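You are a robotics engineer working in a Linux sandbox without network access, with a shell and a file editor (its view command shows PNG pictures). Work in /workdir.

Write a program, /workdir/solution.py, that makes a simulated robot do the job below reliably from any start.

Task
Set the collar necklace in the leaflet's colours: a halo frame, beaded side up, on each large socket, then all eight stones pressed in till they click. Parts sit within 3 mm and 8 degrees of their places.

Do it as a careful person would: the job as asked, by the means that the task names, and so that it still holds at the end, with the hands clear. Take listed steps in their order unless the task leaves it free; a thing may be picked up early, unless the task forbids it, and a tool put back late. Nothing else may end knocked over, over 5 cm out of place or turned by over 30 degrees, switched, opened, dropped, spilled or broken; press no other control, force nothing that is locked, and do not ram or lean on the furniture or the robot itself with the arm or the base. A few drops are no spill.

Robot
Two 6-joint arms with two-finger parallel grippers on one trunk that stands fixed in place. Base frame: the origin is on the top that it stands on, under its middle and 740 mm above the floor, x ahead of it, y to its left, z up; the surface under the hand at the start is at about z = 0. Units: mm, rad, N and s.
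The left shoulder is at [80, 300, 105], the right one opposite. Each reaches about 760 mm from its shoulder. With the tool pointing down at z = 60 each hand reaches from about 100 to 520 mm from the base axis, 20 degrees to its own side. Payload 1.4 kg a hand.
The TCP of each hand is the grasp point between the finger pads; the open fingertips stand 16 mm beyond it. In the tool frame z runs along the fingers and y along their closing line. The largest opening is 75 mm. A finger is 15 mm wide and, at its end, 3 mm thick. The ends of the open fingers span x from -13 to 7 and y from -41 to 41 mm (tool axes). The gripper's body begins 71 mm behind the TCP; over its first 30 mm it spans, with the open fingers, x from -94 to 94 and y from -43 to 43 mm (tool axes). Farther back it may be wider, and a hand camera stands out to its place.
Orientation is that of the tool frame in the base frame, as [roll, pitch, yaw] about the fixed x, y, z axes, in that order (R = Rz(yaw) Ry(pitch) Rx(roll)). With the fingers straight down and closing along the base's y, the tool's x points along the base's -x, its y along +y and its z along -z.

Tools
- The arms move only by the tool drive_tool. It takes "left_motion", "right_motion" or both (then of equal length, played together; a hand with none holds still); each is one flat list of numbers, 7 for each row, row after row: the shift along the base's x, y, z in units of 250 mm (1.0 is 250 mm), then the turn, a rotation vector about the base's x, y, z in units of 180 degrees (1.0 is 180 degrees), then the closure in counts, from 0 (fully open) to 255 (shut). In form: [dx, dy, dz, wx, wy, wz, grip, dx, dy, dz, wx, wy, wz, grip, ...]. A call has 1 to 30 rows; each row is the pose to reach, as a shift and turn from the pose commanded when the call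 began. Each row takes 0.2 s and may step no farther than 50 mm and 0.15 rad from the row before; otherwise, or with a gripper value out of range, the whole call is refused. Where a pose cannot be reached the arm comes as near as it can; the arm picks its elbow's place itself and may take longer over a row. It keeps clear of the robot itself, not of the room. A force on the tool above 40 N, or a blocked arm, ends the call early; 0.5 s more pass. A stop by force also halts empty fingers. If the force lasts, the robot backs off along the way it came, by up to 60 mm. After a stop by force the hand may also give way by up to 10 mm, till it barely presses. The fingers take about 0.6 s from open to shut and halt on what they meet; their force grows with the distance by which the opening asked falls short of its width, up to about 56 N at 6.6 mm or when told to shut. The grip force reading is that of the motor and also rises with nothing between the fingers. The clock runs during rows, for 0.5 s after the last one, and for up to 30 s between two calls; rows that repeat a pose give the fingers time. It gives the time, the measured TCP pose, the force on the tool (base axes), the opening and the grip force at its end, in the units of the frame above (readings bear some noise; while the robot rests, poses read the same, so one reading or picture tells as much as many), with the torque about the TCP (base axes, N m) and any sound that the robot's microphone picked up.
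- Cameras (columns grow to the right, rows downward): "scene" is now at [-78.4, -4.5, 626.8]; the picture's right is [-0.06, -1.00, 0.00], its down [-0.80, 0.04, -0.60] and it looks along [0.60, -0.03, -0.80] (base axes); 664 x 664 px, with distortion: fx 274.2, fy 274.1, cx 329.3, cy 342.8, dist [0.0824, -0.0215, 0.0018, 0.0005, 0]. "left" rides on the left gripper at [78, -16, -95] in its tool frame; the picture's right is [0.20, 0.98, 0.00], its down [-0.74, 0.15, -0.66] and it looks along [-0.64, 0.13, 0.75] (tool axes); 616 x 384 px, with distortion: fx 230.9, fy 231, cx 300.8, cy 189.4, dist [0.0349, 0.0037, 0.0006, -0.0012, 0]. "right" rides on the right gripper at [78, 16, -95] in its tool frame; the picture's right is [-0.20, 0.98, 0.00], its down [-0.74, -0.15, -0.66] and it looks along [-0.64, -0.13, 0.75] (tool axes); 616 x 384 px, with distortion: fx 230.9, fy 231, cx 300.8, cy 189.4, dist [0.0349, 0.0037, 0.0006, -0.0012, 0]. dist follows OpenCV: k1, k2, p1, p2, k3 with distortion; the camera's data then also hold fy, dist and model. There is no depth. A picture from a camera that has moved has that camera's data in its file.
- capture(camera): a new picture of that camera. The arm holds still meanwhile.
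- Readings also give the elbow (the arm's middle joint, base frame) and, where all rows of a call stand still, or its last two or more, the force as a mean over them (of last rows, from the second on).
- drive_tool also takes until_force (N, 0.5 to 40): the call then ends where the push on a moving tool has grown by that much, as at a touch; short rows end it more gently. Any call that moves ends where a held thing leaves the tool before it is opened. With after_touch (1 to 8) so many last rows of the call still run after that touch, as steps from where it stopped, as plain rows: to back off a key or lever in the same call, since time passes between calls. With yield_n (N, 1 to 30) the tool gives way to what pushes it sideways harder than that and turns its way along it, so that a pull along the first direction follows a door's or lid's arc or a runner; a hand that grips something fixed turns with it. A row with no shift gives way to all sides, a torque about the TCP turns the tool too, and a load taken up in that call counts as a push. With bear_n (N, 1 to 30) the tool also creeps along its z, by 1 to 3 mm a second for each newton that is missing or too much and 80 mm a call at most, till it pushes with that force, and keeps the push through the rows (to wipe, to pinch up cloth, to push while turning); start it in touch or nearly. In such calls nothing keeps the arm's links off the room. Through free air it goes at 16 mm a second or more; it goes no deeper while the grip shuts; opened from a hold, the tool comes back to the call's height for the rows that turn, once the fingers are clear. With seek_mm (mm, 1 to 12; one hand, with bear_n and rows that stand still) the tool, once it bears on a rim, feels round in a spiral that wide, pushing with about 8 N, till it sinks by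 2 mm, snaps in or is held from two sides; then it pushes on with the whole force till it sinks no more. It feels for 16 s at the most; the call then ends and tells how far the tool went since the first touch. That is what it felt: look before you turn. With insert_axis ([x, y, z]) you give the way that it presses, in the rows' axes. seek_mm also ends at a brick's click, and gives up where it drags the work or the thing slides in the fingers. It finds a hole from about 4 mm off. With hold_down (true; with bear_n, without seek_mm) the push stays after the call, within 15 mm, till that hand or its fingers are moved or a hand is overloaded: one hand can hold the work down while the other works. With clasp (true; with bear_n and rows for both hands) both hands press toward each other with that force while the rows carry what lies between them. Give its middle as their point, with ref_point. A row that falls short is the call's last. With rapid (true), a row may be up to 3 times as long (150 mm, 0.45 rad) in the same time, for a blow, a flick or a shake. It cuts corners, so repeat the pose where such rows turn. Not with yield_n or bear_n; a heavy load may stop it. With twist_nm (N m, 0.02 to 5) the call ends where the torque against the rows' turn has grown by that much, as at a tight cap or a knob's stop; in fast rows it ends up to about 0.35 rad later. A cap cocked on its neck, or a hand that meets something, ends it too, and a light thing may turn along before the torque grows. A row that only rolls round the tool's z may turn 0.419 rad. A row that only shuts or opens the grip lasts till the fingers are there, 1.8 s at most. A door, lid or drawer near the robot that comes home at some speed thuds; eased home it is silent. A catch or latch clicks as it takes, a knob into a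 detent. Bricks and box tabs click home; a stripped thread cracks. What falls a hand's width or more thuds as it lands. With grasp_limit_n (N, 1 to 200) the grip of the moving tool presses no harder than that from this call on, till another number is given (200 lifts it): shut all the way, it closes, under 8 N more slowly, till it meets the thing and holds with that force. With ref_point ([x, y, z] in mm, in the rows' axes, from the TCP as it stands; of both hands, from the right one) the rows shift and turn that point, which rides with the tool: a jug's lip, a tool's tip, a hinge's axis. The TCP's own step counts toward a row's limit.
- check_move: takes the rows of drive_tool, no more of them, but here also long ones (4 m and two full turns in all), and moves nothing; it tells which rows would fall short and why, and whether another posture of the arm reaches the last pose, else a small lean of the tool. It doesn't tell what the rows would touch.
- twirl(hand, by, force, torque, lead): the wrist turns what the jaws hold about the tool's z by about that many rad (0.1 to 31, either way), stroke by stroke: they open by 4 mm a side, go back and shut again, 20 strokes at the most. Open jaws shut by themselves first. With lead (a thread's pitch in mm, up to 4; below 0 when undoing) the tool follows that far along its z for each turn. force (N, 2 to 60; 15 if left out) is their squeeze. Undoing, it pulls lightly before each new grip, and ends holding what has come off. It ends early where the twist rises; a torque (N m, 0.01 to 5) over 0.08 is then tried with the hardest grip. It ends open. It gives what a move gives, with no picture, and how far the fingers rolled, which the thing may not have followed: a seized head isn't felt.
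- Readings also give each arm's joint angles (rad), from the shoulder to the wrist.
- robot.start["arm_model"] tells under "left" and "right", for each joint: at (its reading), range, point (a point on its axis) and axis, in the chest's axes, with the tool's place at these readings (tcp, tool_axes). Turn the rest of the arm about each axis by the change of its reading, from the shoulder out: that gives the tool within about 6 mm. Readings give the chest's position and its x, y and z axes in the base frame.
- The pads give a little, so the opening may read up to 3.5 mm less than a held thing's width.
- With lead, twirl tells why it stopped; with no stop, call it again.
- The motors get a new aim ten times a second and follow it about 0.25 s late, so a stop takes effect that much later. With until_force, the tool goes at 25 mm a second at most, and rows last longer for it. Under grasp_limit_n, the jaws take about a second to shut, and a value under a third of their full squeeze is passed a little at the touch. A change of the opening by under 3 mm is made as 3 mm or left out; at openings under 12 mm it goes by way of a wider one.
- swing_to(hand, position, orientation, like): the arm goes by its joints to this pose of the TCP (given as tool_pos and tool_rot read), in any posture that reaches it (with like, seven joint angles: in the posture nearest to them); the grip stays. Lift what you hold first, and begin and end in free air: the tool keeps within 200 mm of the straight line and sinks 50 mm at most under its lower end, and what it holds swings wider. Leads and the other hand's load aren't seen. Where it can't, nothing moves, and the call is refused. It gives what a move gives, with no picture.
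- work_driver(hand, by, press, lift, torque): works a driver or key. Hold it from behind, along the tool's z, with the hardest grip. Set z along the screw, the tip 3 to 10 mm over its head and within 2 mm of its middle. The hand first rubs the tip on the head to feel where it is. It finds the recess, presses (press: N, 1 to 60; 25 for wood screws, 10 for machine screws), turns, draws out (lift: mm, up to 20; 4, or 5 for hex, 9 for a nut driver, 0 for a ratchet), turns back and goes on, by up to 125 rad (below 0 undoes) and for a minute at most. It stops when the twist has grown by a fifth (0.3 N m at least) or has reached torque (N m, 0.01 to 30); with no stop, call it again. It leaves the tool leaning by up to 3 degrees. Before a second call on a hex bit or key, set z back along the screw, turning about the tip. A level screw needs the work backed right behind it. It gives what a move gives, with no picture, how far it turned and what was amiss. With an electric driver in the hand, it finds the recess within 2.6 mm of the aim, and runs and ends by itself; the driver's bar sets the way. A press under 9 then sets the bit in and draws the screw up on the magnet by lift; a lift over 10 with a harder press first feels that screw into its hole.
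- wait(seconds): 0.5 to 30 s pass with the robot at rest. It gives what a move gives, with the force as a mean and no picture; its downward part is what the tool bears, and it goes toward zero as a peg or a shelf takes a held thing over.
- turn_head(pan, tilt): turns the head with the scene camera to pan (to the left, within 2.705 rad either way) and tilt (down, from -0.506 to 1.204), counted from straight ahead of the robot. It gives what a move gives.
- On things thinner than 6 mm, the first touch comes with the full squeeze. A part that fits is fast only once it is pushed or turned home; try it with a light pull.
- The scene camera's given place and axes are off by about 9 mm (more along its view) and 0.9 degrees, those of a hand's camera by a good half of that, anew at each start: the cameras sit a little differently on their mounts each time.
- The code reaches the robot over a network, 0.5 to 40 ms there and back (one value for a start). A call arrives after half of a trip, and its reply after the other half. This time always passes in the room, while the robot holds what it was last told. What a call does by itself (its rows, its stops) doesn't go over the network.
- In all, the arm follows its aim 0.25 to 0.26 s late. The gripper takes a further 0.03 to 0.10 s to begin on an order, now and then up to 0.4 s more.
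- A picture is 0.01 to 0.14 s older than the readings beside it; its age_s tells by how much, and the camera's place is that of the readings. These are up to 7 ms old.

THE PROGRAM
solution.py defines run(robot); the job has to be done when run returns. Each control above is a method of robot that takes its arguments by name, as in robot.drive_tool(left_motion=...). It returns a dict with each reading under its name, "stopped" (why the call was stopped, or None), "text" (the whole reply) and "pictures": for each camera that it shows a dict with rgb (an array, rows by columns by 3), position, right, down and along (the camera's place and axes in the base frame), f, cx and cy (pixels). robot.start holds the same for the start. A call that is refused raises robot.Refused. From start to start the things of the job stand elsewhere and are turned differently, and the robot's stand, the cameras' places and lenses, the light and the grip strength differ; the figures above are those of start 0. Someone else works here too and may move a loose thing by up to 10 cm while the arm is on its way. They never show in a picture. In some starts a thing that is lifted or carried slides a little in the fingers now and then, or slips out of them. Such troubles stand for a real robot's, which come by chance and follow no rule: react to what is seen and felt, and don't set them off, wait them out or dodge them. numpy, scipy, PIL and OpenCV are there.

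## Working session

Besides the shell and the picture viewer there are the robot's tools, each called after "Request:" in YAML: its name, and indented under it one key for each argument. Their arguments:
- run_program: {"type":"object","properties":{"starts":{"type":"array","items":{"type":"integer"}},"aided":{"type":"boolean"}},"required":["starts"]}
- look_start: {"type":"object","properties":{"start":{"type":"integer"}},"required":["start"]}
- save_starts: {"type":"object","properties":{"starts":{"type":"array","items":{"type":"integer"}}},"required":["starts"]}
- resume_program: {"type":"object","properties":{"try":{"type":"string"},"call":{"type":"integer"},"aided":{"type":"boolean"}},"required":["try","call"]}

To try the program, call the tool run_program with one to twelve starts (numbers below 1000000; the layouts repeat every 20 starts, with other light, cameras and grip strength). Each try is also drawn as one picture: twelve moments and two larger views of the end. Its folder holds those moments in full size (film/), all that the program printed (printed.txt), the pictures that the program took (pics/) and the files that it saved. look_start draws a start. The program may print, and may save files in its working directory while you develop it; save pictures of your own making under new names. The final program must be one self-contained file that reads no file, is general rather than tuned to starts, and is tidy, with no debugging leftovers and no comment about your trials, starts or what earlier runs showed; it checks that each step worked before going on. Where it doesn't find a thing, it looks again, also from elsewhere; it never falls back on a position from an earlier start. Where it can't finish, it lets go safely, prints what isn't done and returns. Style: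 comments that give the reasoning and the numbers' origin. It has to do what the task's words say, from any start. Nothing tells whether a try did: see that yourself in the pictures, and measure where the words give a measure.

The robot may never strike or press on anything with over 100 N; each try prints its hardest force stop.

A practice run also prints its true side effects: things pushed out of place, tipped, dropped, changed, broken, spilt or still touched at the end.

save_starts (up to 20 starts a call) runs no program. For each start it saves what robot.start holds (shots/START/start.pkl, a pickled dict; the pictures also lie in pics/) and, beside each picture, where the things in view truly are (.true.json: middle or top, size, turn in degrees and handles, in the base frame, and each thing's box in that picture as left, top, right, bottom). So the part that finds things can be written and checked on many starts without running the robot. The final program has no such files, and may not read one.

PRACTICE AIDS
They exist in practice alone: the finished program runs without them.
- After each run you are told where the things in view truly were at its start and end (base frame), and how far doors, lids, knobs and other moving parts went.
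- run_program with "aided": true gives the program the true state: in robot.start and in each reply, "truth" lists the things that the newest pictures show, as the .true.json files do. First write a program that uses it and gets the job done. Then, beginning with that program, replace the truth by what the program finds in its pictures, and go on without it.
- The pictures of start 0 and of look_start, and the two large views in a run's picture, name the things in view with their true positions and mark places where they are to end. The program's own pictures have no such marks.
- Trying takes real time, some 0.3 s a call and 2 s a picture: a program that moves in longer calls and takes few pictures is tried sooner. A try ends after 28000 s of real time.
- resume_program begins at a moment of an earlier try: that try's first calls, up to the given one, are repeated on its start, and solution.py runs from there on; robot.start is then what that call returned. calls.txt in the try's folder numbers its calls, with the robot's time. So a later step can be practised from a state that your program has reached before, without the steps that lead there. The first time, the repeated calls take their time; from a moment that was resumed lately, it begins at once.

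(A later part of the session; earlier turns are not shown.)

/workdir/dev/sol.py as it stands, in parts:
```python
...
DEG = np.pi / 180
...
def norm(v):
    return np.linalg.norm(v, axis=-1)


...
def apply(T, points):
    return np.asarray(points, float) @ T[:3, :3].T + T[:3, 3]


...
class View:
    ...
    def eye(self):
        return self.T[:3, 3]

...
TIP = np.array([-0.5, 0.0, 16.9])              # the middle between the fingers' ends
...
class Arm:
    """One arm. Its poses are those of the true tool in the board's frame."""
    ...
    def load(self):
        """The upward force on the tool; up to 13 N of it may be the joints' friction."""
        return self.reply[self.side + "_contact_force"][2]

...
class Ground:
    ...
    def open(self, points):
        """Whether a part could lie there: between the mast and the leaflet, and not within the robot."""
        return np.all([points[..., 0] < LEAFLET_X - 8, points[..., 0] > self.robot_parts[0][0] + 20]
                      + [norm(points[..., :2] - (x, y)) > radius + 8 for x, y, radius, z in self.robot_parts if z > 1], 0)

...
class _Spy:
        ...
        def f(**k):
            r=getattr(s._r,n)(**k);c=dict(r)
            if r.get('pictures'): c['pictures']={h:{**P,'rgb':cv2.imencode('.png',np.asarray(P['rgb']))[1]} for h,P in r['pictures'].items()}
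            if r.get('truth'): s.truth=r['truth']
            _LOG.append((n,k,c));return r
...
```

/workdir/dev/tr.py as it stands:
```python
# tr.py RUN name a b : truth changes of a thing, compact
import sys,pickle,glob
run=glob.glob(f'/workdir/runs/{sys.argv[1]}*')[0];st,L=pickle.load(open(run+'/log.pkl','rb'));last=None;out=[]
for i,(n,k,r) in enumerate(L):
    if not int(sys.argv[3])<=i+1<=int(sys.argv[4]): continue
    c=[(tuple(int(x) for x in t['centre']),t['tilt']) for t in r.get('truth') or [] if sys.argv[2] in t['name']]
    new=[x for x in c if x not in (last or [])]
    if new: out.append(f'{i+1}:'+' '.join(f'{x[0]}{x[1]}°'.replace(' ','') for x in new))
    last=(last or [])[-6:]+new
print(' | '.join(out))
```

View /tmp/a.png

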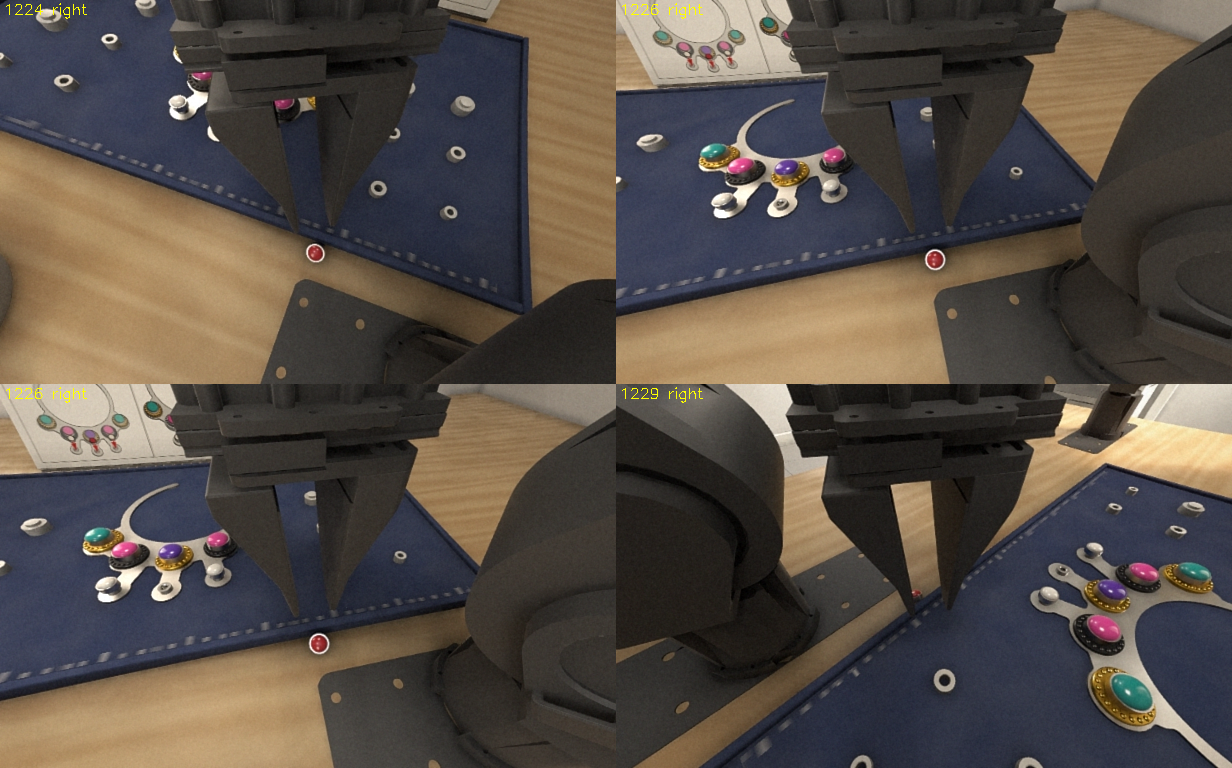

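```bash
cd /workdir && python3 - <<'E'
import pickle,numpy as np,glob,re
np.set_printoptions(precision=0,suppress=True,linewidth=200)
st,L=pickle.load(open('runs/019_start217/log.pkl','rb'))
rows=[]
for i,(n,k,r) in enumerate(L):
    if n=='drive_tool' and 'right_motion' in k and i>820:
        q=np.degrees(r['right_joint angles'])[[0,1,3,4,5,6]];F=np.array(r['right_contact_force'])
        if np.linalg.norm(F)>14 and q[2]>135: rows.append((i+1,q,F,np.array(r['right_tool_pos'])))
print(len(rows))
for x in rows[::max(1,len(rows)//14)]: print(*x)
C=pickle.load(open('runs/021_start217/chk.pkl','rb'));print(C[0][-1]);print(st['arm_model']['right']['range'])
r=[o for o in pickle.load(open('runs/020_start217/chk.pkl','rb')) if len(o[2])>2][:1];print(r[0][2])
E
grep -n -E "^\[(74[0-9]|75[0-9]|76[0-9]|7[7-9][0-9]|8[0-3][0-9])\]" runs/019_start218/notes.txt | cut -d: -f2- | cut -c1-200
```

```text
5
1231 [ 81. -40. 149.  64.  92. -78.] [ 2.  7. 12.] [ 127. -188.   46.]
1232 [ 92. -41. 150.  63. 101. -64.] [10.  4. 17.] [ 126. -189.   50.]
1233 [108. -39. 152.  64. 112. -50.] [17.  9. 24.] [ 122. -188.   53.]
1234 [108. -40. 152.  64. 112. -49.] [10. 10. 17.] [ 122. -188.   56.]
1235 [109. -41. 152.  64. 113. -48.] [14. 10. 13.] [ 122. -187.   58.]
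every row is in reach
[[-2.58309, 3.01942], [-1.53589, 2.05949], [0.0, 0.0], [0.03491, 3.05433], [-1.53589, 1.53589], [0.03491, 3.10669], [-2.05949, 2.05949]]
{'stopped': None, 'text': "right hand would fall short: row 1 (row 1: the arm would meet the robot's body; short by 77.0 mm and 0.14 rad; no clear posture reaches the last pose from here)", 'right hand would fall short': "row 1 (row 1: the arm would meet the robot's body; short by 77.0 mm and 0.14 rad; no clear posture reaches the last pose from here)", 'truth': [{'name': 'gold halo frame', 'centre': [287.0, 33.0, 17.0], 'size': [30.0, 30.0, 3.0], 'yaw': -90.0, 'tilt': 0, 'foot_top_z': [15.0, 18.0]}, {'name': 'black halo frame', 'centre': [287.0, 89.0, 17.0], 'size': [30.0, 30.0, 3.0], 'yaw': -90.0, 'tilt': 0, 'foot_top_z': [15.0, 18.0]}, {'name': 'gold halo frame', 'centre': [287.0, -293.0, 17.0], 'size': [30.0, 30.0, 3.0], 'yaw': -90.0, 'tilt': 0, 'foot_top_z': [15.0, 18.0]}, {'name': 'black halo frame', 'centre': [287.0, -237.0, 17.0], 'size': [30.0, 30.0, 3.0], 'yaw': -90.0, 'tilt': 0, 'foot_top_z': [15.0, 18.0]}, {'name': 'gold halo frame', 'centre': [231.0, 89.0, 17.0], 'size': [30.0, 30.0, 3.0], 'yaw': -90.0, 'tilt': 0, 'foot_top_z': [15.0, 18.0]}, {'name': 'teal snap stone', 'centre': [337.0, -302.0, 15.0], 'size': [20.0, 20.0, 13.0], 'yaw': 149.0, 'tilt': 0, 'foot_top_z': [8.0, 21.0]}, {'name': 'pink snap stone', 'centre': [269.0, -22.0, 15.0], 'size': [20.0, 20.0, 13.0], 'yaw': 65.0, 'tilt': 0, 'foot_top_z': [8.0, 21.0]}, {'name': 'purple snap stone', 'centre': [410.0, -64.0, 19.0], 'size': [20.0, 20.0, 13.0], 'yaw': 59.0, 'tilt': 0, 'foot_top_z': [12.0, 25.0]}, {'name': 'pink snap stone', 'centre': [131.0, -101.0, 15.0], 'size': [20.0, 20.0, 13.0], 'yaw': -96.0, 'tilt': 9, 'foot_top_z': [7.0, 23.0]}, {'name':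 'teal snap stone', 'centre': [197.0, -130.0, 17.0], 'size': [20.0, 20.0, 13.0], 'yaw': 40.0, 'tilt': 0, 'foot_top_z': [10.0, 23.0]}, {'name': 'white mini snap', 'centre': [217.0, -83.0, 15.0], 'size': [13.0, 13.0, 11.0], 'yaw': 120.0, 'tilt': 29, 'foot_top_z': [6.0, 24.0]}, {'name': 'red mini snap', 'centre': [114.0, -207.0, 5.0], 'size': [13.0, 13.0, 11.0], 'yaw': 65.0, 'tilt': 35, 'foot_top_z': [-4.0, 15.0]}, {'name': 'white mini snap', 'centre': [291.0, -149.0, 14.0], 'size': [13.0, 13.0, 11.0], 'yaw': 31.0, 'tilt': 0, 'foot_top_z': [8.0, 20.0]}, {'name': 'necklace leaflet', 'centre': [537.0, -102.0, 133.0], 'size': [420.0, 193.0, 265.0], 'yaw': -90.0, 'tilt': 0, 'foot_top_z': [0.0, 265.0]}, {'name': 'necklace project board', 'centre': [267.0, -102.0, 9.0], 'size': [500.0, 290.0, 18.0], 'yaw': -90.0, 'tilt': 0, 'foot_top_z': [0.0, 18.0]}, {'name': 'collar necklace', 'centre': [263.0, -102.0, 11.0], 'size': [167.0, 188.0, 6.0], 'yaw': -90.0, 'tilt': 0, 'foot_top_z': [8.0, 14.0]}]}
[740] travel right [-194.93 -180.12   38.  ] depth -19.03 0
[742] travel right [-202.28 -174.48   38.  ] depth -10.37 0
[744] travel right [-194.93 -192.22   38.  ] depth -11.29 0
[746] inspect red mini stone [-206.29 -185.68    8.24] -> ('red mini stone', array([-205.55, -185.22,    7.97]), 35, 0.54)
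[746] == handle red mini stone [-205.55 -185.22    7.97] 35.00 -> 6
[746] grip red mini stone 3.08 ('right', 100, 31, 1.2, 1.5, 9)
[746] travel right [-205.33 -185.85   22.  ] depth -14.74 0
[750] sight [0. 0. 0.] 0.00 0.54
[750] !!  the red mini stone isn't where it was
[752] travel right [-249.18 -115.8    55.  ] depth -19.81 0
[754] travel right [-129.18 -115.8    55.  ] depth -43.22 0
[756] travel right [-129.18 -235.8    55.  ] depth -44.34 0
[758] travel right [-187.21 -180.56   55.  ] depth -42.24 0
[760] candidate red mini stone [-205.2  -185.48    8.75] 0.00 0.52 3
[760] pale 0.69 [83.61 69.92 53.72]
[760] candidate overturned mini stone [-117.76 -254.89    5.33] 125.34 0.16 3
[760] pale 1.00 [107.02  90.12  72.38]
[760] candidate overturned mini stone [-156.29  -90.62    5.5 ] 114.37 0.16 3
[760] pale 0.48 [81.73 66.9  51.33]
[760] pale 0.00 [33.68 37.47 53.21]
[760] pale 0.00 [24.13 28.42 45.22]
[760] pale 0.00 [31.67 34.89 50.46]
[760] pale 0.00 [35.63 41.14 61.64]
[760] pale 0.00 [33.37 37.58 53.2 ]
[760] pale 0.01 [39.58 44.66 63.21]
[760] pale 0.00 [35.22 38.96 57.25]
[760] pale 0.00 [32.48 37.39 54.28]
[760] pale 0.01 [34.13 39.41 56.57]
[760] pale 0.01 [34.62 39.01 56.59]
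[760] pale 0.01 [33.73 37.35 55.16]
[760] pale 0.61 [79.84 66.78 51.63]
[760] pale 0.00 [34.26 39.9  60.58]
[760] pale 0.22 [42.07 47.18 66.25]
[760] pale 0.00 [36.65 40.26 61.1 ]
[760] pale 0.00 [34.04 39.81 61.29]
[760] stock white mini stone[84. 50. 17.]0 red mini stone[-205. -185.    9.]0
[760] travel right [-194.72 -179.43   38.  ] depth -25.99 0
[762] travel right [-199.15 -175.     38.  ] depth -12.24 0
[764] travel right [-194.72 -191.53   38.  ] depth -12.92 0
[766] inspect red mini stone [-205.2  -185.48    8.75] -> ('red mini stone', array([-205.54, -185.18,    7.96]), 35, 0.53)
[766] == handle red mini stone [-205.54 -185.18    7.96] 35.00 -> 6
[766] grip red mini stone 4.11 ('right', 120, 26, 1.2, 1.6, 9)
[766] travel right [-205.4  -185.7    21.64] depth -3.09 0
[770] sight [-0.01  1.34  0.03] 0.19 0.53
[777] steer 7 [ 0.13 -0.25  0.22]
[779] sight [ 0.62 -0.18 -0.  ] 0.22 0.53
[782] sight [-0.58  0.01 -0.  ] 0.24 0.53
[803] !!  the right hand stays 1.8 mm off its aim
[805] travel right [-196.41 -176.68   38.  ] depth -12.22 0
[807] travel right [-201.84 -173.55   38.  ] depth -11.27 0
[809] travel right [-196.41 -193.79   38.  ] depth -11.20 0
[811] inspect red mini stone [-205.51 -184.      7.99] -> ('red mini stone', array([-202.  , -182.12,    7.5 ]), 46, 0.49)
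[811] == handle red mini stone [-202.   -182.12    7.5 ] 46.31 -> 6
[811] grip red mini stone 2.75 ('right', 40, 26, 1.2, 1.9, 9)
[811] travel right [-202.74 -182.78   21.95] depth -26.07 0
[814] sight [0. 0. 0.] 0.00 0.49
[814] !!  the red mini stone isn't where it was
[816] travel right [-128.41 -114.13   55.  ] depth -36.93 0
[818] travel right [-128.41 -234.13   55.  ] depth -47.07 0
[820] travel right [-260.4  -104.93   55.  ] depth -5.80 0
[822] travel right [-186.44 -178.89   55.  ] depth -55.16 0
[824] candidate red mini stone [-201.92 -182.18    7.62] 43.82 0.49 2
[824] pale 0.63 [95.42 79.13 61.21]
[824] pale 0.51 [86.5  70.88 55.63]
[824] pale 0.59 [73.64 60.91 48.48]
[824] pale 0.03 [32.5  37.26 52.03]
[824] pale 0.00 [37.24 43.02 62.96]
[824] pale 0.00 [34.68 39.48 60.32]
[824] pale 0.55 [87.81 73.35 55.75]
[824] pale 0.99 [95.3  81.58 62.67]
[824] candidate overturned mini stone [-152.68 -190.5     9.88] 109.73 0.22 2
[824] pale 0.00 [38.98 44.   64.94]
[824] pale 0.00 [34.1  39.8  60.74]
[824] pale 0.85 [90.8  74.19 57.87]
[824] candidate overturned large stone [-153.81 -228.08   10.9 ] 112.95 0.21 3
[824] pale 0.00 [37.53 43.4  63.95]
[824] pale 0.00 [37.85 42.86 62.97]
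[824] pale 0.44 [87.78 73.26 55.16]
[824] pale 0.01 [40.09 45.33 65.25]
[824] pale 0.00 [34.23 38.03 52.18]
[824] pale 0.67 [79.49 64.73 50.11]
[824] candidate overturned mini stone [-152.7  -158.03    9.91] 109.23 0.17 3
[824] pale 0.22 [41.55 46.35 65.12]
[824] pale 0.92 [91.02 75.8  58.7 ]
[824] stock white mini stone[84. 50. 17.]0 red mini stone[-202. -182.    8.]44
[824] travel right [-191.08 -183.21   38.  ] depth -25.80 0
[826] travel right [-191.08 -183.21   38.  ] depth -25.93 0
[828] travel right [-203.18 -171.11   38.  ] depth -26.12 1
[831] inspect red mini stone [-201.92 -182.18    7.62] -> ('red mini stone', array([-201.57, -181.57,    8.24]), 39, 0.3)
[831] == handle red mini stone [-201.57 -181.57    8.24] 38.79 -> 6
[831] grip red mini stone 3.21 ('right', 15, 26, 1.2, 1.7, 9)
[831] travel right [-202.17 -181.94   22.1 ] depth -11.81 0
[834] sight [-1.11 -0.7  -0.01] 0.28 0.30
[836] steer 2 [ 0.5   0.03 -0.93]
[838] sight [-0.36  0.59 -0.02] 0.23 0.30
```

```bash
cd /workdir && cat > dev/steerlog.py <<'E'
# steerlog.py RUN a b : joint orders (reconstructed), readings and tip motion per call
import sys,glob,pickle,numpy as np
np.set_printoptions(precision=2,suppress=True,linewidth=200)
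run=glob.glob(f'/workdir/runs/{sys.argv[1]}*')[0];st,L=pickle.load(open(run+'/log.pkl','rb'));lq=lp=None
for i in range(int(sys.argv[2]),int(sys.argv[3])+1):
    n,k,r=L[i-1]
    if n!='drive_tool': print(i,n);continue
    s='left' if 'left_motion' in k else 'right';m=np.array(k[s+'_motion']).reshape(-1,7);q=np.degrees(r[s+'_joint angles'])[[0,1,3,4,5,6]];p=np.array(r[s+'_tool_pos'])
    if lq is None: print('q',q,p)
    else: print(i,len(m),'cmd',m[-1,:3]*250,'moved',p-lp,'dq',(q-lq)[:5],'Fz',r[s+'_contact_force'][2])
    lq,lp=q,p
E
python3 dev/steerlog.py 019_start215 384 411;python3 dev/steerlog.py 019_start215 549 573
```

```text
384 capture
q [45.89 41.48 63.43 72.82 90.41 -0.4 ] [348.5   4.8  56. ]
386 2 cmd [ -4.54  -2.38 -20.43] moved [-1.5 -1.6 -7.4] dq [ 0.23  0.23  1.26 -1.43 -0.11] Fz 2.1
387 capture
388 5 cmd [  3.49   3.04 -11.47] moved [  2.7   1.6 -12.8] dq [-0.34  0.29  2.41 -2.81  0.  ] Fz 0.9
389 2 cmd [2.19 1.26 9.85] moved [0.7 2.1 1.2] dq [-0.29 -0.11 -0.11  0.34  0.11] Fz 0.5
390 2 cmd [-0.71 -1.2  -0.05] moved [-1.3 -1.1 -0.1] dq [0.23 0.11 0.   0.06 0.  ] Fz -0.4
391 2 cmd [-0.9  -1.48 -0.06] moved [-0.4 -0.5 -0.1] dq [0.06 0.   0.   0.   0.  ] Fz -0.9
392 2 cmd [-0.45 -0.94 -0.05] moved [-0.1 -0.1  0.1] dq [ 0.    0.   -0.06  0.    0.  ] Fz -2.1
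393 2 cmd [-0.47 -0.89 -0.04] moved [-0.3 -0.7  0.1] dq [0.11 0.   0.   0.   0.  ] Fz -1.0
394 2 cmd [-0.21 -0.5  -0.03] moved [ 0.1 -0.1  0. ] dq [0. 0. 0. 0. 0.] Fz -1.5
395 2 cmd [-0.36 -0.34  0.  ] moved [ 0.3 -1.7  1.1] dq [ 0.23  0.   -0.34  0.    0.  ] Fz -1.3
396 2 cmd [-1.22  6.19 -6.97] moved [-1.1  1.8 -0.2] dq [-0.11  0.11 -0.06  0.52 -0.11] Fz 0.8
397 2 cmd [ 0.95  0.16 -1.1 ] moved [ 0.5  0.6 -0.3] dq [-0.11  0.    0.06 -0.11  0.  ] Fz 0.5
398 2 cmd [ 1.02  0.09 -0.83] moved [-0.2 -0.2 -0.4] dq [0.   0.11 0.   0.   0.  ] Fz -0.1
399 2 cmd [ 0.91 -0.16 -0.12] moved [ 0.6  1.  -2. ] dq [-0.11  0.17  0.    0.    0.  ] Fz 0.4
400 2 cmd [ 1.8  -1.08  6.94] moved [0.3 0.1 0.5] dq [-0.06  0.    0.    0.    0.11] Fz -1.2
401 2 cmd [ 0.91 -0.33  0.79] moved [ 1.8 -1.6  1.2] dq [ 0.    0.   -0.29 -0.17  0.  ] Fz 1.3
402 2 cmd [-3.91  4.42 -7.  ] moved [-1.8  1.5 -1. ] dq [ 0.    0.    0.23  0.17 -0.11] Fz 0.9
403 2 cmd [ 1.99 -1.45  6.48] moved [0.3 0.8 0.3] dq [-0.11  0.    0.    0.11  0.11] Fz -0.6
404 2 cmd [ 0.68 -0.69  0.47] moved [-0.1 -0.1 -1.1] dq [ 0.    0.    0.17 -0.17  0.  ] Fz -1.9
405 2 cmd [ 0.81 -0.83  1.23] moved [0.7 0.2 0.3] dq [ 0.    0.    0.   -0.11  0.  ] Fz -0.4
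406 2 cmd [-1.25 -2.55  1.12] moved [-0.4 -1.6 -0.3] dq [ 0.17  0.    0.   -0.23  0.  ] Fz -1.9
407 capture
408 2 cmd [-2.95  0.66  1.89] moved [-1.1  1.   1.4] dq [ 0.   -0.29  0.11  0.34  0.  ] Fz 0.9
409 2 cmd [-0.05 -1.3   0.71] moved [-0.8 -0.2  0. ] dq [0.11 0.   0.   0.06 0.  ] Fz -0.7
410 2 cmd [ 0.18 -1.5   0.79] moved [ 0.4 -0.5  0.8] dq [ 0.   -0.23  0.17 -0.17  0.  ] Fz -0.2
411 2 cmd [ 0.02 -1.4  -0.13] moved [-0.1 -1.   0.1] dq [ 0.11  0.   -0.06 -0.23  0.  ] Fz -0.8
q [41.71 34.32 80.62 64.29 83.59 53.92] [318.2   1.9  39.1]
550 2 cmd [6.15 1.77 8.45] moved [2.7 0.1 1.4] dq [-0.23 -0.11 -0.4   0.    0.29] Fz -1.9
551 capture
552 2 cmd [ 0.61 -0.53  0.  ] moved [0.7 0.4 0.8] dq [ 0.    0.   -0.11  0.    0.  ] Fz -0.5
553 2 cmd [-2.01 -2.69 -6.27] moved [-0.3 -0.7 -0.2] dq [-0.06  0.11 -0.11  0.23 -0.06] Fz -1.3
554 2 cmd [ 0.25 -0.41 -0.81] moved [ 0.9 -0.2  0.1] dq [-0.11 -0.11  0.    0.    0.  ] Fz -0.8
555 capture
556 2 cmd [-2.59  1.26 -0.84] moved [-1.   1.1  0.7] dq [ 0.17  0.29 -0.57  0.46  0.  ] Fz -1.2
557 2 cmd [-1.88 -1.66 -1.58] moved [0.2 0.2 0. ] dq [0. 0. 0. 0. 0.] Fz 1.0
558 2 cmd [-0.49 -0.43 -1.73] moved [-1.  -1.  -0.7] dq [0.   0.23 0.   0.34 0.  ] Fz -0.5
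559 2 cmd [ 0.39  0.34 -1.17] moved [-0.2  0.3 -0.1] dq [ 0.11  0.    0.   -0.11  0.  ] Fz 0.2
560 2 cmd [ 0.33  0.29 -1.05] moved [-0.2 -0.1 -1.4] dq [0.   0.17 0.11 0.   0.  ] Fz 1.8
561 2 cmd [ 0.54  0.47 -0.09] moved [-0.1 -0.1 -0.1] dq [0. 0. 0. 0. 0.] Fz 0.9
562 2 cmd [ 0.61  0.54 -0.1 ] moved [ 0.5  0.8 -1.7] dq [ 0.    0.11  0.06 -0.4  -0.23] Fz 1.3
563 2 cmd [1.77 0.67 9.1 ] moved [ 0.1 -1.1  0.8] dq [-0.17 -0.11  0.    0.17  0.11] Fz -0.8
564 2 cmd [0.51 0.45 0.99] moved [ 0.3 -0.5 -0.2] dq [ 0.   -0.11  0.34 -0.17  0.  ] Fz -1.6
565 2 cmd [0.83 0.73 1.5 ] moved [0.5 0.7 0.2] dq [ 0.    0.   -0.11 -0.23  0.  ] Fz -1.4
566 2 cmd [0.36 0.31 1.4 ] moved [-0.2 -0.2  0.1] dq [0.   0.   0.   0.11 0.  ] Fz -2.5
567 2 cmd [0.43 0.38 1.31] moved [1.6 1.6 2.8] dq [ 0.  -0.4  0.  -0.4  0. ] Fz -0.6
568 2 cmd [-2.16 -3.04 -8.32] moved [-1.7 -2.2 -0.4] dq [0.   0.   0.   0.69 0.  ] Fz -1.0
569 capture
570 2 cmd [ 1.85 -0.1  -0.86] moved [ 0.1  0.  -0.1] dq [-0.11  0.    0.   -0.06  0.  ] Fz -0.4
571 2 cmd [ 1.8  -0.03 -0.76] moved [ 1.1  0.2 -0.1] dq [ 0.    0.11  0.   -0.23  0.11] Fz -1.0
572 2 cmd [ 1.13 -0.05 -0.63] moved [ 0.6 -0.1  0.1] dq [-0.11  0.   -0.11  0.    0.  ] Fz -0.9
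573 capture
```

```bash
cd /workdir && python3 dev/brief.py 019_start216 | cut -c1-330; python3 dev/tr.py 019_start216 "black halo" 1 420; grep -E "^\[(6[0-9]|7[0-9]|31[0-9]|32[0-9]|33[0-9]|34[0-9])\]" runs/019_start216/notes.txt | grep -v -E "pale|travel|steer" | cut -c1-200 | head -60
```

```text
## 019_start216

69 overturnedM [-62.01 121.29 11.04] 171.00 -> None g12.96(left,-80,-44,1.2,2.5,9) !!102 the left hand stays 1.5 mm off its aim
112 overturnedM [-107.7 34.56 11.04] 171.00 -> None g12.85(left,20,-48,1.2,2.6,9) !!143 the left hand stays 3.4 mm off its aim
151 overturnedM [-61.76 120.26 11.04] 171.00 -> None g13.72(left,30,-48,1.2,2.5,9) h[3.14 0.02 14.84] SL169[1.89, 0.13] SET [-120. 140. 8.] 13.46 125.33 94.33 SL172[0.65, 0.02]
188 overturnedM [-107.48 34.17 11.04] 171.00 -> None g14.07(right,65,-44,1.2,2.5,9) !!219 the right hand stays 1.2 mm off its aim
233 overturnedM [-106.95 34.61 11.04] 171.00 -> None g14.20(right,-60,31,-1.5,2.8,9) h[-3.13 -0.8 15.76] SET [-60. 90. 8.] 13.70 -140.10 96.10 SL262[-1.61, -0.2]
276 gold frame [-36.19 191.03 17.5] 0.00 -> 0 g1.28(right,-55,0,1.2,2.0,9) h[0.28 0.11 13.88] SL291[-0.53, 0.55] SL294[0.48, -0.6] SL309[-1.15, -0.05] f309[0.8 0.09 -3.2]
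314 black frame [22.63 191.63 10.45] 2.13 -> 1 g2.20(right,-55,0,1.2,1.5,9) h[1.48 -0.11 14.66] f343[-0.88 -0.56 -3.85] !!348 the black frame doesn't lie on socket 2
388 black frame [-47.45 34.06 14.56] 9.24 -> None g0.73(right,25,0,1.2,2.0,9) h[1.32 0.04 13.63] SET [-70. -90. 8.] 2.41 9.28 9.28
418 black frame [-58.18 -82.67 10.4] 0.00 -> 1 g1.46(right,20,0,1.2,1.4,9) h[-0.2 0.27 14.64] SL435[0.64, 0.04] SL444[-0.67, 0.16] f444[1.26 0.09 -0.41] SL450[0.75, -0.26] f450[-1.36 -0.46 -3.84]
455 gold frame [19.89 135.15 17.5] 0.00 -> 2 g0.92(right,-25,0,1.2,2.0,9) h[0.62 0.41 14.06] SL470[-1.2, -0.28] SL473[0.9, -0.09] SL479[0.12, -0.58] f479[0.16 -0.41 -3.06]
484 black frame [19.98 -135.1 17.5] 0.00 -> 3 g0.78(right,50,0,1.2,2.0,9) h[0.31 0.04 13.49] f525[-1.81 -0.77 -1.35] f534[0.32 -0.03 -2.25]
539 gold frame [20.18 -191.34 17.5] 0.00 -> 4 g1.03(right,70,0,1.2,2.0,9) h[-1.81 -0.28 13.6] SL559[1.1, 0.12] SL574[-1.26, -0.02] f574[-0.6 0.09 -1.92]
586 tealL [-156.37 -92.11 8.9] 0.00 -> 0 g2.95(right,0,0,-1.5,1.9,9) h[-3.12 -0.05 12.68] s618[-0.18 -0.07 -3.62] SNAP18
631 pinkL [77.25 130.11 16.9] 0.00 -> 1 g1.71(right,-75,0,1.2,1.4,9) h[1.08 0.13 12.64] SL657[0.1, -0.69] SL663[-0.3, 0.81] s674[-0.76 -0.16 -2.4] SNAP18
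688 purpleL [59.94 -84.06 16.9] 0.00 -> 2 g0.41(right,65,0,1.2,1.4,9) h[1.08 0. 13.83] s731[-0.52 -0.74 -2.55] SNAP18
745 pinkL [-93.18 114.95 16.9] 0.00 -> 3 g1.00(right,50,0,1.2,1.4,9) h[0.38 0.4 13.83] s792[-0.46 0.01 -3.19] SNAP12
805 tealL [108.75 -134.29 16.9] 0.00 -> 4 g0.98(right,80,0,1.2,1.4,9) h[1.35 0.03 14.11] s845[0.07 -0.24 -3.12] SNAP18
859 whiteM [-63.27 91.96 15.7] 84.97 -> 5 g6.55(right,10,0,1.2,2.8,9) h[-0.67 0.24 13.94] SET [-60. 100. 8.] 7.02 -84.82 40.82
894 whiteM [-63.79 100.88 16.31] 30.31 -> 5 g1.72(right,-25,0,1.2,2.1,9) h[0.48 0.13 13.17] SL910[-4.05, -0.24] SET [-90. 90. 8.] 1.80 -30.11 0.00
928 whiteM [-96.21 90.12 16.75] 0.00 -> 5 g0.90(right,-20,0,1.2,1.4,9) h[1.04 0.51 13.62] s960[0.15 0.79 -2.87] SNAP18
973 redM [-120.97 139.1 15.53] 92.85 -> 6 g7.70(right,60,-48,1.2,2.4,9) h[2.36 0.26 12.82] SL996[1.29, -0.11] SET [-70. -90. 8.] 5.24 45.28 35.28 SL999[-0.6, 0.02]
1014 redM [-71.06 -92.17 16.43] 28.49 -> 6 g1.76(right,25,0,1.2,2.1,9) h[2.37 0.32 13.56] SET [-80. -90. 8.] 2.19 28.51 0.00
1055 redM [-81.14 -88.76 16.27] 29.19 -> 6 g2.17(right,90,20,1.2,1.6,9) h[0.38 0.3 13.44] SET [-70. 90. 8.] 1.12 -8.98 0.00
1086 redM [-66.54 89.25 16.39] 29.71 -> 6 g1.70(right,35,0,1.2,2.1,9) h[0.32 -0.02 12.13] SET [-70. 100. 8.] 2.11 -29.66 0.00
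1131 whiteM [128.86 33.98 16.75] 0.00 -> 7 g1.67(right,-90,0,1.2,1.4,9) h[-0.02 -0.51 13.23] s1161[0.42 0.7 -3.85] SNAP12
1174 redM [-69.69 98.25 17.27] 7.43 -> 6 g1.03(right,-15,0,1.2,1.6,9) h[2.27 0.02 13.46] s1214[0.24 -0.06 -2.01] t1230[0.75 0.25 -0.16] SNAP12
1:(387,39,17)0° (387,-287,17)0° | 328:(387,40,17)2° | 331:(386,39,41)1° | 333:(322,-117,49)2° | 334:(320,-118,35)2° | 336:(321,-117,25)2° | 337:(321,-118,23)3° | 338:(322,-116,22)2° | 339:(322,-116,24)2° (387,-287,17)0° | 340:(322,-117,24)2° | 342:(320,-118,19)3° | 346:(320,-118,14)12° | 400:(321,-117,41)12° | 402:(310,-233,45)13° | 403:(309,-234,21)12° | 405:(310,-235,14)12° (387,-287,17)0° | 407:(309,-235,12)12° | 410:(309,-235,12)11° | 411:(309,-235,10)0°
[61] inspect white mini stone [128.41  34.9   16.75] -> ('white mini stone', array([128.27,  34.94,  17.34]), 5, 0.49)
[61] stock gold frame[ 20. 135.  18.]0 gold frame[-36. 191.  18.]0 black frame[  20. -135.   18.]0 gold frame[  20. -191.   18.]0 black frame[ 23. 192.  10.]2 pink large stone[-93. 115.  17.]0 pink la
[63] leaflet [  90.5 -135.5    0. ] 0.20 0.55 [-0.98 -0.    1.05  0.69  0.4   0.94  1.05  0.68 -0.98 -0.    0.01 -0.01  0.96  0.1   0.01 -0.  ] [0.2  0.02 0.23 0.03 0.19]
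[69] inspect overturned mini stone [-62.05 121.3   11.04] -> ('overturned mini stone', array([-62.01, 121.29,  11.04]), 171, 0.6)
[69] == handle overturned mini stone [-62.01 121.29  11.04] 171.00 -> None
[69] grip overturned mini stone 12.96 ('left', -80, -44, 1.2, 2.5, 9)
[74] sight [ 0.71  0.47 -0.09] 0.29 0.60
[78] sight [-1.35  0.29 -0.44] 0.19 0.60
[311] eased 28.90 6.40
[314] frame? [-18.52  66.6   14.81] 0.40 1.04 [ 0.26 -1.07]
[314] == handle black frame [ 22.63 191.63  10.45] 2.13 -> 1
[314] grip black frame 2.20 ('right', -55, 0, 1.2, 1.5, 9)
[317] sight [-0.52 -4.68  0.3 ] 0.45 0.18
[321] sight [ 0.15  0.11 -0.  ] 0.32 0.18
[323] sight [ 0.06 -0.18  0.02] 0.30 0.18
[325] sight [ 0.14  0.11 -0.  ] 0.30 0.18
[327] sight [-0.16 -0.14  0.  ] 0.29 0.18
[328] soft 27.50
[330] gauge [ 1.48 -0.11 14.66] [ 0.87 -0.11  0.02] 0.27 w 27.00 free [-0.21 -0.34 -0.07] [0.   1.63 0.  ] 0.29
[332] gauge [ 1.65 -0.26 14.62] [ 0.17 -0.15 -0.04] 0.17 w 27.00 free [1.2  0.27 0.22] [ 0.   -9.21  0.  ] 0.32
[335] gauge [ 1.58  0.1  14.75] [-0.07  0.36  0.12] 0.22 w 27.00 free [ 1.41 -0.78  0.12] [  0.   -10.45   0.  ] 0.34
[343] gauge [ 1.53  0.31 14.82] [-0.05  0.21  0.07] 0.17 w 26.70 free [ 1.32 -0.    0.21] [  0.   -10.45   0.  ] 0.28
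[343] frame down 1 0 [-0.88 -0.56 -3.85]
[345] eased 27.50 5.90
[348] frame? [-47.06  33.18  12.7 ] 0.24 0.19 [ 0.   -0.02]
[348] !!  the black frame doesn't lie on socket 2
```

```bash
cd /workdir && python3 dev/tr.py 019_start216 "red mini" 970 1180; python3 dev/tr.py 019_start218 "white mini" 860 950;  grep -E "^\[(10[0-9][0-9]|11[0-2][0-9])\]" runs/019_start216/notes.txt | grep -E "eased|touch|soft|down|inspect" | cut -c1-200; grep -E "^\[(5[0-9]|6[01])\]" runs/019_start216/notes.txt | grep frame? | cut -c1-120
```

```text
970:(248,-10,15)90° | 995:(248,-10,41)91° | 997:(295,-241,38)33° | 998:(299,-241,23)33° | 1000:(298,-243,16)33° | 1002:(298,-243,13)32° | 1006:(298,-243,13)35° | 1033:(298,-245,15)38° | 1036:(298,-245,39)38° | 1038:(287,-244,39)16° | 1039:(288,-243,24)16° | 1041:(288,-244,17)15° | 1043:(286,-244,14)15° | 1047:(286,-242,13)35° | 1065:(287,-242,14)36° | 1068:(286,-242,40)36° | 1070:(295,-65,36)12° | 1071:(297,-63,23)11° | 1073:(296,-64,16)11° | 1075:(297,-64,14)11° | 1079:(300,-63,13)35° | 1108:(300,-63,14)35° | 1111:(299,-64,39)34° | 1113:(299,-52,43)5° | 1114:(297,-54,18)6° | 1116:(298,-53,15)6° | 1118:(298,-53,14)6° | 1122:(298,-54,14)0°
860:(284,-12,16)0° (451,-4,14)0° | 891:(451,-4,15)1° | 894:(452,-3,40)1° | 896:(272,-130,43)14° | 897:(270,-132,43)14° | 898:(268,-136,21)15° | 900:(284,-12,16)0° (267,-136,16)15° | 902:(266,-137,14)16° | 906:(267,-135,13)34° | 923:(267,-135,14)34° | 926:(267,-135,40)33° | 928:(426,-223,39)4° | 929:(429,-222,25)3° | 930:(284,-12,16)0° | 931:(427,-223,17)3° | 933:(426,-225,15)3° | 935:(426,-224,14)3° | 939:(426,-225,14)0°
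[1003] touch [ 1.58 -0.24  0.65]
[1005] eased 12.40 6.60
[1014] inspect red mini stone [-71.3  -91.82  16.63] -> ('red mini stone', array([-71.06, -92.17,  16.43]), 28, 0.7)
[1033] soft 13.00
[1037] down [-80. -90.   8.] 2.19 28.51 0.00
[1044] touch [-0.76  0.36 -0.88]
[1046] eased 13.00 6.80
[1055] inspect red mini stone [-81.43 -91.04  15.96] -> ('red mini stone', array([-81.14, -88.76,  16.27]), 29, 0.71)
[1065] soft 12.70
[1069] down [-70.  90.   8.] 1.12 -8.98 0.00
[1076] touch [ 0.27 -0.41 -0.7 ]
[1078] eased 12.70 6.00
[1086] inspect red mini stone [-69.82  88.81  16.08] -> ('red mini stone', array([-66.54,  89.25,  16.39]), 30, 0.61)
[1108] soft 12.40
[1112] down [-70. 100.   8.] 2.11 -29.66 0.00
[1119] touch [ 0.14 -0.28  0.19]
[1121] eased 12.40 6.80
```

```bash
cd /workdir && python3 - <<'E'
import pickle,collections,re,sys
sys.path.insert(0,'dev');from sol import *
st,_=pickle.load(open('runs/021_start217/log.pkl','rb'))
class R: start=st
arms={s:Arm(R,s,np.eye(4)) for s in('left','right')}
L=[('right',T,q,r['text']) for T,q,r in pickle.load(open('runs/020_start217/chk.pkl','rb'))]
L2=[(o[1],o[5],o[6],o[7]) for o in pickle.load(open('runs/021_start217/chk.pkl','rb')) if o[0]=='S']
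def feat(s,T,q):
    a=arms[s];P=apply(T,np.r_[a.body,[TIP]]);f=arms['right'].foot
    low=P[P[:,2]<400];return norm(low[:,:2]-f[:2]).min(),q[2]/DEG,norm(P[:,:2]).min()
for name,LL in(('own',L),('cross',[l for l in L2 if l[0]=='left'])):
    bad=np.array([feat(s,T,q) for s,T,q,t in LL if 'no clear posture' in t and ("body" in t or 'other arm' in t)]);ok=np.array([feat(s,T,q) for s,T,q,t in LL if 'in reach' in t])
    print(name,len(bad),len(ok));print(' bad',np.percentile(bad,[0,10,50,90,98,100],axis=0).T);print(' ok',np.percentile(ok,[0,2,10,50,90,100],axis=0).T)
    print(bad[bad[:,0]>85].round().tolist()[:40])
E
```

```text
own 275 135
 bad [[  1.09   9.98  46.38  88.82 111.25 128.35]
 [123.56 138.73 150.92 159.1  162.89 167.62]
 [ 28.75  96.79 172.26 276.8  305.79 327.9 ]]
 ok [[ 22.97  43.98  59.92  94.   125.68 143.09]
 [113.23 120.4  124.86 139.46 150.17 154.52]
 [ 52.42  83.45 119.59 223.36 310.2  359.72]]
[[90.0, 136.0, 29.0], [101.0, 138.0, 144.0], [90.0, 150.0, 130.0], [94.0, 149.0, 90.0], [118.0, 144.0, 80.0], [106.0, 147.0, 108.0], [99.0, 134.0, 163.0], [121.0, 124.0, 36.0], [96.0, 148.0, 90.0], [110.0, 146.0, 112.0], [99.0, 148.0, 119.0], [112.0, 141.0, 99.0], [89.0, 149.0, 108.0], [101.0, 126.0, 32.0], [128.0, 138.0, 51.0], [115.0, 145.0, 102.0], [92.0, 151.0, 93.0], [86.0, 148.0, 98.0], [107.0, 142.0, 110.0], [89.0, 131.0, 61.0], [105.0, 147.0, 97.0], [101.0, 127.0, 44.0], [99.0, 141.0, 114.0], [110.0, 150.0, 100.0], [89.0, 141.0, 123.0], [94.0, 143.0, 121.0], [101.0, 146.0, 90.0], [94.0, 142.0, 123.0], [95.0, 146.0, 122.0], [128.0, 139.0, 57.0]]
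cross 185 74
 bad [[ 14.08  32.31  77.4  110.14 116.91 118.76]
 [ 28.08  46.62  73.45 101.9  112.76 122.68]
 [ 64.02  86.54 119.13 168.39 192.21 199.34]]
 ok [[ 40.05  45.11  50.22  84.73 111.75 119.89]
 [ 50.55  54.95  60.32  77.78 106.97 125.33]
 [ 79.66  92.54 104.66 152.13 194.76 202.17]]
[[100.0, 34.0, 149.0], [97.0, 96.0, 115.0], [94.0, 98.0, 102.0], [112.0, 112.0, 86.0], [96.0, 102.0, 79.0], [104.0, 59.0, 128.0], [111.0, 78.0, 144.0], [92.0, 86.0, 102.0], [89.0, 79.0, 123.0], [117.0, 97.0, 119.0], [99.0, 73.0, 128.0], [98.0, 90.0, 83.0], [102.0, 81.0, 136.0], [97.0, 114.0, 83.0], [97.0, 76.0, 126.0], [104.0, 88.0, 120.0], [92.0, 82.0, 129.0], [106.0, 103.0, 104.0], [86.0, 47.0, 140.0], [102.0, 93.0, 134.0], [93.0, 59.0, 148.0], [90.0, 105.0, 83.0], [101.0, 84.0, 148.0], [110.0, 100.0, 104.0], [91.0, 86.0, 120.0], [112.0, 89.0, 102.0], [92.0, 103.0, 103.0], [113.0, 108.0, 76.0], [99.0, 91.0, 115.0], [93.0, 72.0, 136.0], [115.0, 99.0, 109.0], [114.0, 68.0, 132.0], [103.0, 58.0, 158.0], [105.0, 98.0, 85.0], [92.0, 93.0, 101.0], [95.0, 96.0, 108.0], [89.0, 102.0, 84.0], [115.0, 92.0, 104.0], [89.0, 73.0, 122.0], [107.0, 68.0, 131.0]]
```

```bash
cd /workdir && python3 dev/steerlog.py 019_start216 74 102 | cut -c1-130;python3 dev/steerlog.py 019_start216 122 143 | cut -c1-130; grep -E "^\[(7[4-9]|[89][0-9]|10[0-2]|11[5-9]|1[23][0-9]|14[0-3])\]" runs/019_start216/notes.txt | cut -c1-100
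```

```text
74 capture
q [ 47.1    7.91 122.73   8.82  68.3  -21.49] [299.8 -27.1  48.2]
76 capture
77 6 cmd [ -2.84   0.4  -16.48] moved [  1.5  -2.3 -13.3] dq [-0.17  1.89  1.38 -3.61 -0.8 ] Fz 0.7
78 capture
79 4 cmd [-0.73  2.41 -5.35] moved [-1.1  1.7 -4.7] dq [-0.11  0.23  1.09 -1.43 -0.17] Fz 0.8
80 2 cmd [-0.09  3.78 -2.58] moved [ 0.2  1.4 -0.7] dq [-0.23  0.    0.23 -0.06 -0.23] Fz 2.2
81 2 cmd [-0.41  0.43 -1.02] moved [-0.2 -0.1 -0.1] dq [0. 0. 0. 0. 0.] Fz 3.1
82 2 cmd [-0.38  0.4  -0.93] moved [0. 0. 0.] dq [0. 0. 0. 0. 0.] Fz 3.5
83 2 cmd [-0.38  0.4  -0.9 ] moved [-0.2 -0.1 -0.2] dq [ 0.    0.    0.06 -0.11  0.  ] Fz 3.7
84 2 cmd [-0.35  0.37 -0.7 ] moved [0.1 0.1 0. ] dq [0. 0. 0. 0. 0.] Fz 2.8
85 2 cmd [-0.34  0.36 -0.68] moved [-0.2 -0.1  0. ] dq [0. 0. 0. 0. 0.] Fz 3.2
86 2 cmd [-0.32  0.34 -0.65] moved [0. 0. 0.] dq [0. 0. 0. 0. 0.] Fz 4.2
87 2 cmd [ 0.26  0.77 -0.63] moved [ 0.2  0.2 -0.1] dq [ 0.    0.    0.    0.   -0.11] Fz 3.3
88 2 cmd [ 0.15  0.68 -0.63] moved [ 0.   0.  -0.1] dq [0. 0. 0. 0. 0.] Fz 3.8
89 capture
90 2 cmd [-0.38  0.74 -1.09] moved [-0.1  0.   0. ] dq [0. 0. 0. 0. 0.] Fz 4.2
91 2 cmd [-0.08  0.55 -0.92] moved [0.3 0.1 0.1] dq [-0.29  0.06  0.    0.   -0.69] Fz 3.7
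92 2 cmd [ 0.85  0.96 -0.86] moved [ 0.   0.2 -0.1] dq [-0.11  0.    0.    0.    0.  ] Fz 3.0
93 2 cmd [-0.17  0.17 -0.81] moved [0.1 0.  0. ] dq [0. 0. 0. 0. 0.] Fz 4.8
94 2 cmd [-0.13  0.13 -0.74] moved [ 0.  -0.1 -0.1] dq [ 0.    0.    0.   -0.11  0.  ] Fz 5.1
95 2 cmd [ 0.19 -0.2  -0.38] moved [0.  0.  0.1] dq [ 0.    0.    0.    0.   -0.11] Fz 5.1
96 2 cmd [-0.12  0.12 -0.63] moved [0. 0. 0.] dq [0. 0. 0. 0. 0.] Fz 5.1
97 2 cmd [0. 0. 0.] moved [0. 0. 0.] dq [0. 0. 0. 0. 0.] Fz 5.0
98 2 cmd [0. 0. 0.] moved [0. 0. 0.] dq [0. 0. 0. 0. 0.] Fz 5.4
99 capture
100 2 cmd [0. 0. 0.] moved [0. 0. 0.] dq [0. 0. 0. 0. 0.] Fz 5.4
101 2 cmd [0. 0. 0.] moved [0. 0. 0.] dq [0. 0. 0. 0. 0.] Fz 5.8
102 2 cmd [0. 0. 0.] moved [0. 0. 0.] dq [0. 0. 0. 0. 0.] Fz 4.7
q [ 77.81  48.87  61.48  75.57 137.68 105.08] [ 249.2 -127.9   32.2]
123 2 cmd [-0.4   0.15 -1.56] moved [ 0.5  1.7 -0.5] dq [0.11 0.23 0.   0.4  0.63] Fz 2.3
124 2 cmd [-1.46 -1.52 -1.29] moved [-0.3 -1.6  0. ] dq [ 0.06  0.11 -0.29 -0.06  0.  ] Fz 3.8
125 2 cmd [-1.21 -0.23 -1.38] moved [ 0.2 -0.4  0. ] dq [ 0.    0.    0.11 -0.23  0.29] Fz 4.1
126 2 cmd [-1.6  -0.38 -1.4 ] moved [-0.8 -0.3 -0.1] dq [0.23 0.   0.   0.   0.11] Fz 5.2
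127 2 cmd [-0.89 -0.07 -1.38] moved [-1.3  0.1 -0.1] dq [0.11 0.06 0.   0.11 0.  ] Fz 3.5
128 2 cmd [-0.01  0.06 -1.24] moved [ 0.2 -0.4  0.1] dq [ 0.    0.    0.   -0.11  0.  ] Fz 3.8
129 2 cmd [-0.06  0.28 -1.32] moved [ 1.4  0.7 -0.4] dq [0.06 0.23 0.11 0.   0.86] Fz 3.8
130 2 cmd [-1.14 -0.32 -0.91] moved [-0.2 -0.3  0. ] dq [0.   0.   0.   0.   0.11] Fz 4.5
131 2 cmd [-1.82  3.65 -0.62] moved [-1.7  0.8 -0.2] dq [0.34 0.11 0.   0.4  0.23] Fz 4.3
132 2 cmd [ 0.78 -0.49 -0.55] moved [ 0.8 -0.9  0. ] dq [ 0.    0.    0.06 -0.29  0.17] Fz 5.3
133 2 cmd [ 0.03  0.09 -0.67] moved [ 0.1  0.9 -0.3] dq [0.06 0.06 0.   0.29 0.63] Fz 5.0
134 2 cmd [ 0.55 -0.6  -0.06] moved [-0.1 -0.1  0.1] dq [0.11 0.   0.   0.   0.  ] Fz 5.7
135 2 cmd [-0.51 -0.62 -0.62] moved [ 0.2 -0.8  0.3] dq [ 0.    0.11 -0.06 -0.11  0.17] Fz 4.9
136 2 cmd [-0.21 -0.15 -0.15] moved [-0.3 -0.6  0.1] dq [ 0.11  0.11  0.   -0.06  0.11] Fz 4.8
137 2 cmd [-0.72  2.68  0.18] moved [ 0.1  2.1 -0.1] dq [ 0.11  0.17 -0.11  0.69  0.57] Fz 5.1
138 2 cmd [ 0.71 -0.99 -0.36] moved [ 0.5 -1.3 -0.2] dq [ 0.06  0.    0.11 -0.52  0.52] Fz 5.3
139 2 cmd [-0.1  -0.3   0.12] moved [0.5 0.2 0. ] dq [0.11 0.23 0.   0.11 0.63] Fz 4.6
140 2 cmd [-0.47  1.44  0.09] moved [-0.5 -0.1  0. ] dq [0.23 0.   0.   0.   0.17] Fz 5.2
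141 2 cmd [-0.87 -0.47  0.05] moved [-2.2 -0.8  0.1] dq [0.4  0.   0.06 0.   0.29] Fz 4.4
142 2 cmd [3.36 1.19 0.39] moved [ 3.1  3.4 -0.3] dq [-0.23  0.29  0.    0.57  0.92] Fz 3.9
143 2 cmd [ 0.16 -1.88  0.22] moved [ 0.  -1.9  0.2] dq [ 0.11  0.    0.   -0.4   0.4 ] Fz 5.1
[74] sight [ 0.71  0.47 -0.09] 0.29 0.60
[76] steer 2 [-0.72  0.18 -2.79]
[78] sight [-1.35  0.29 -0.44] 0.19 0.60
[89] sight [-0.17 -0.1   0.03] 0.31 0.60
[99] sight [-0.05 -0.25  0.18] 0.24 0.60
[102] !!  the left hand stays 1.5 mm off its aim
[116] sight [-0.22 -0.01 -0.11] 0.24 0.61
[117] steer 1 [ 0.7   0.72 -0.94]
[119] sight [ 0.04 -0.43 -0.16] 0.23 0.61
[143] !!  the left hand stays 3.4 mm off its aim
```

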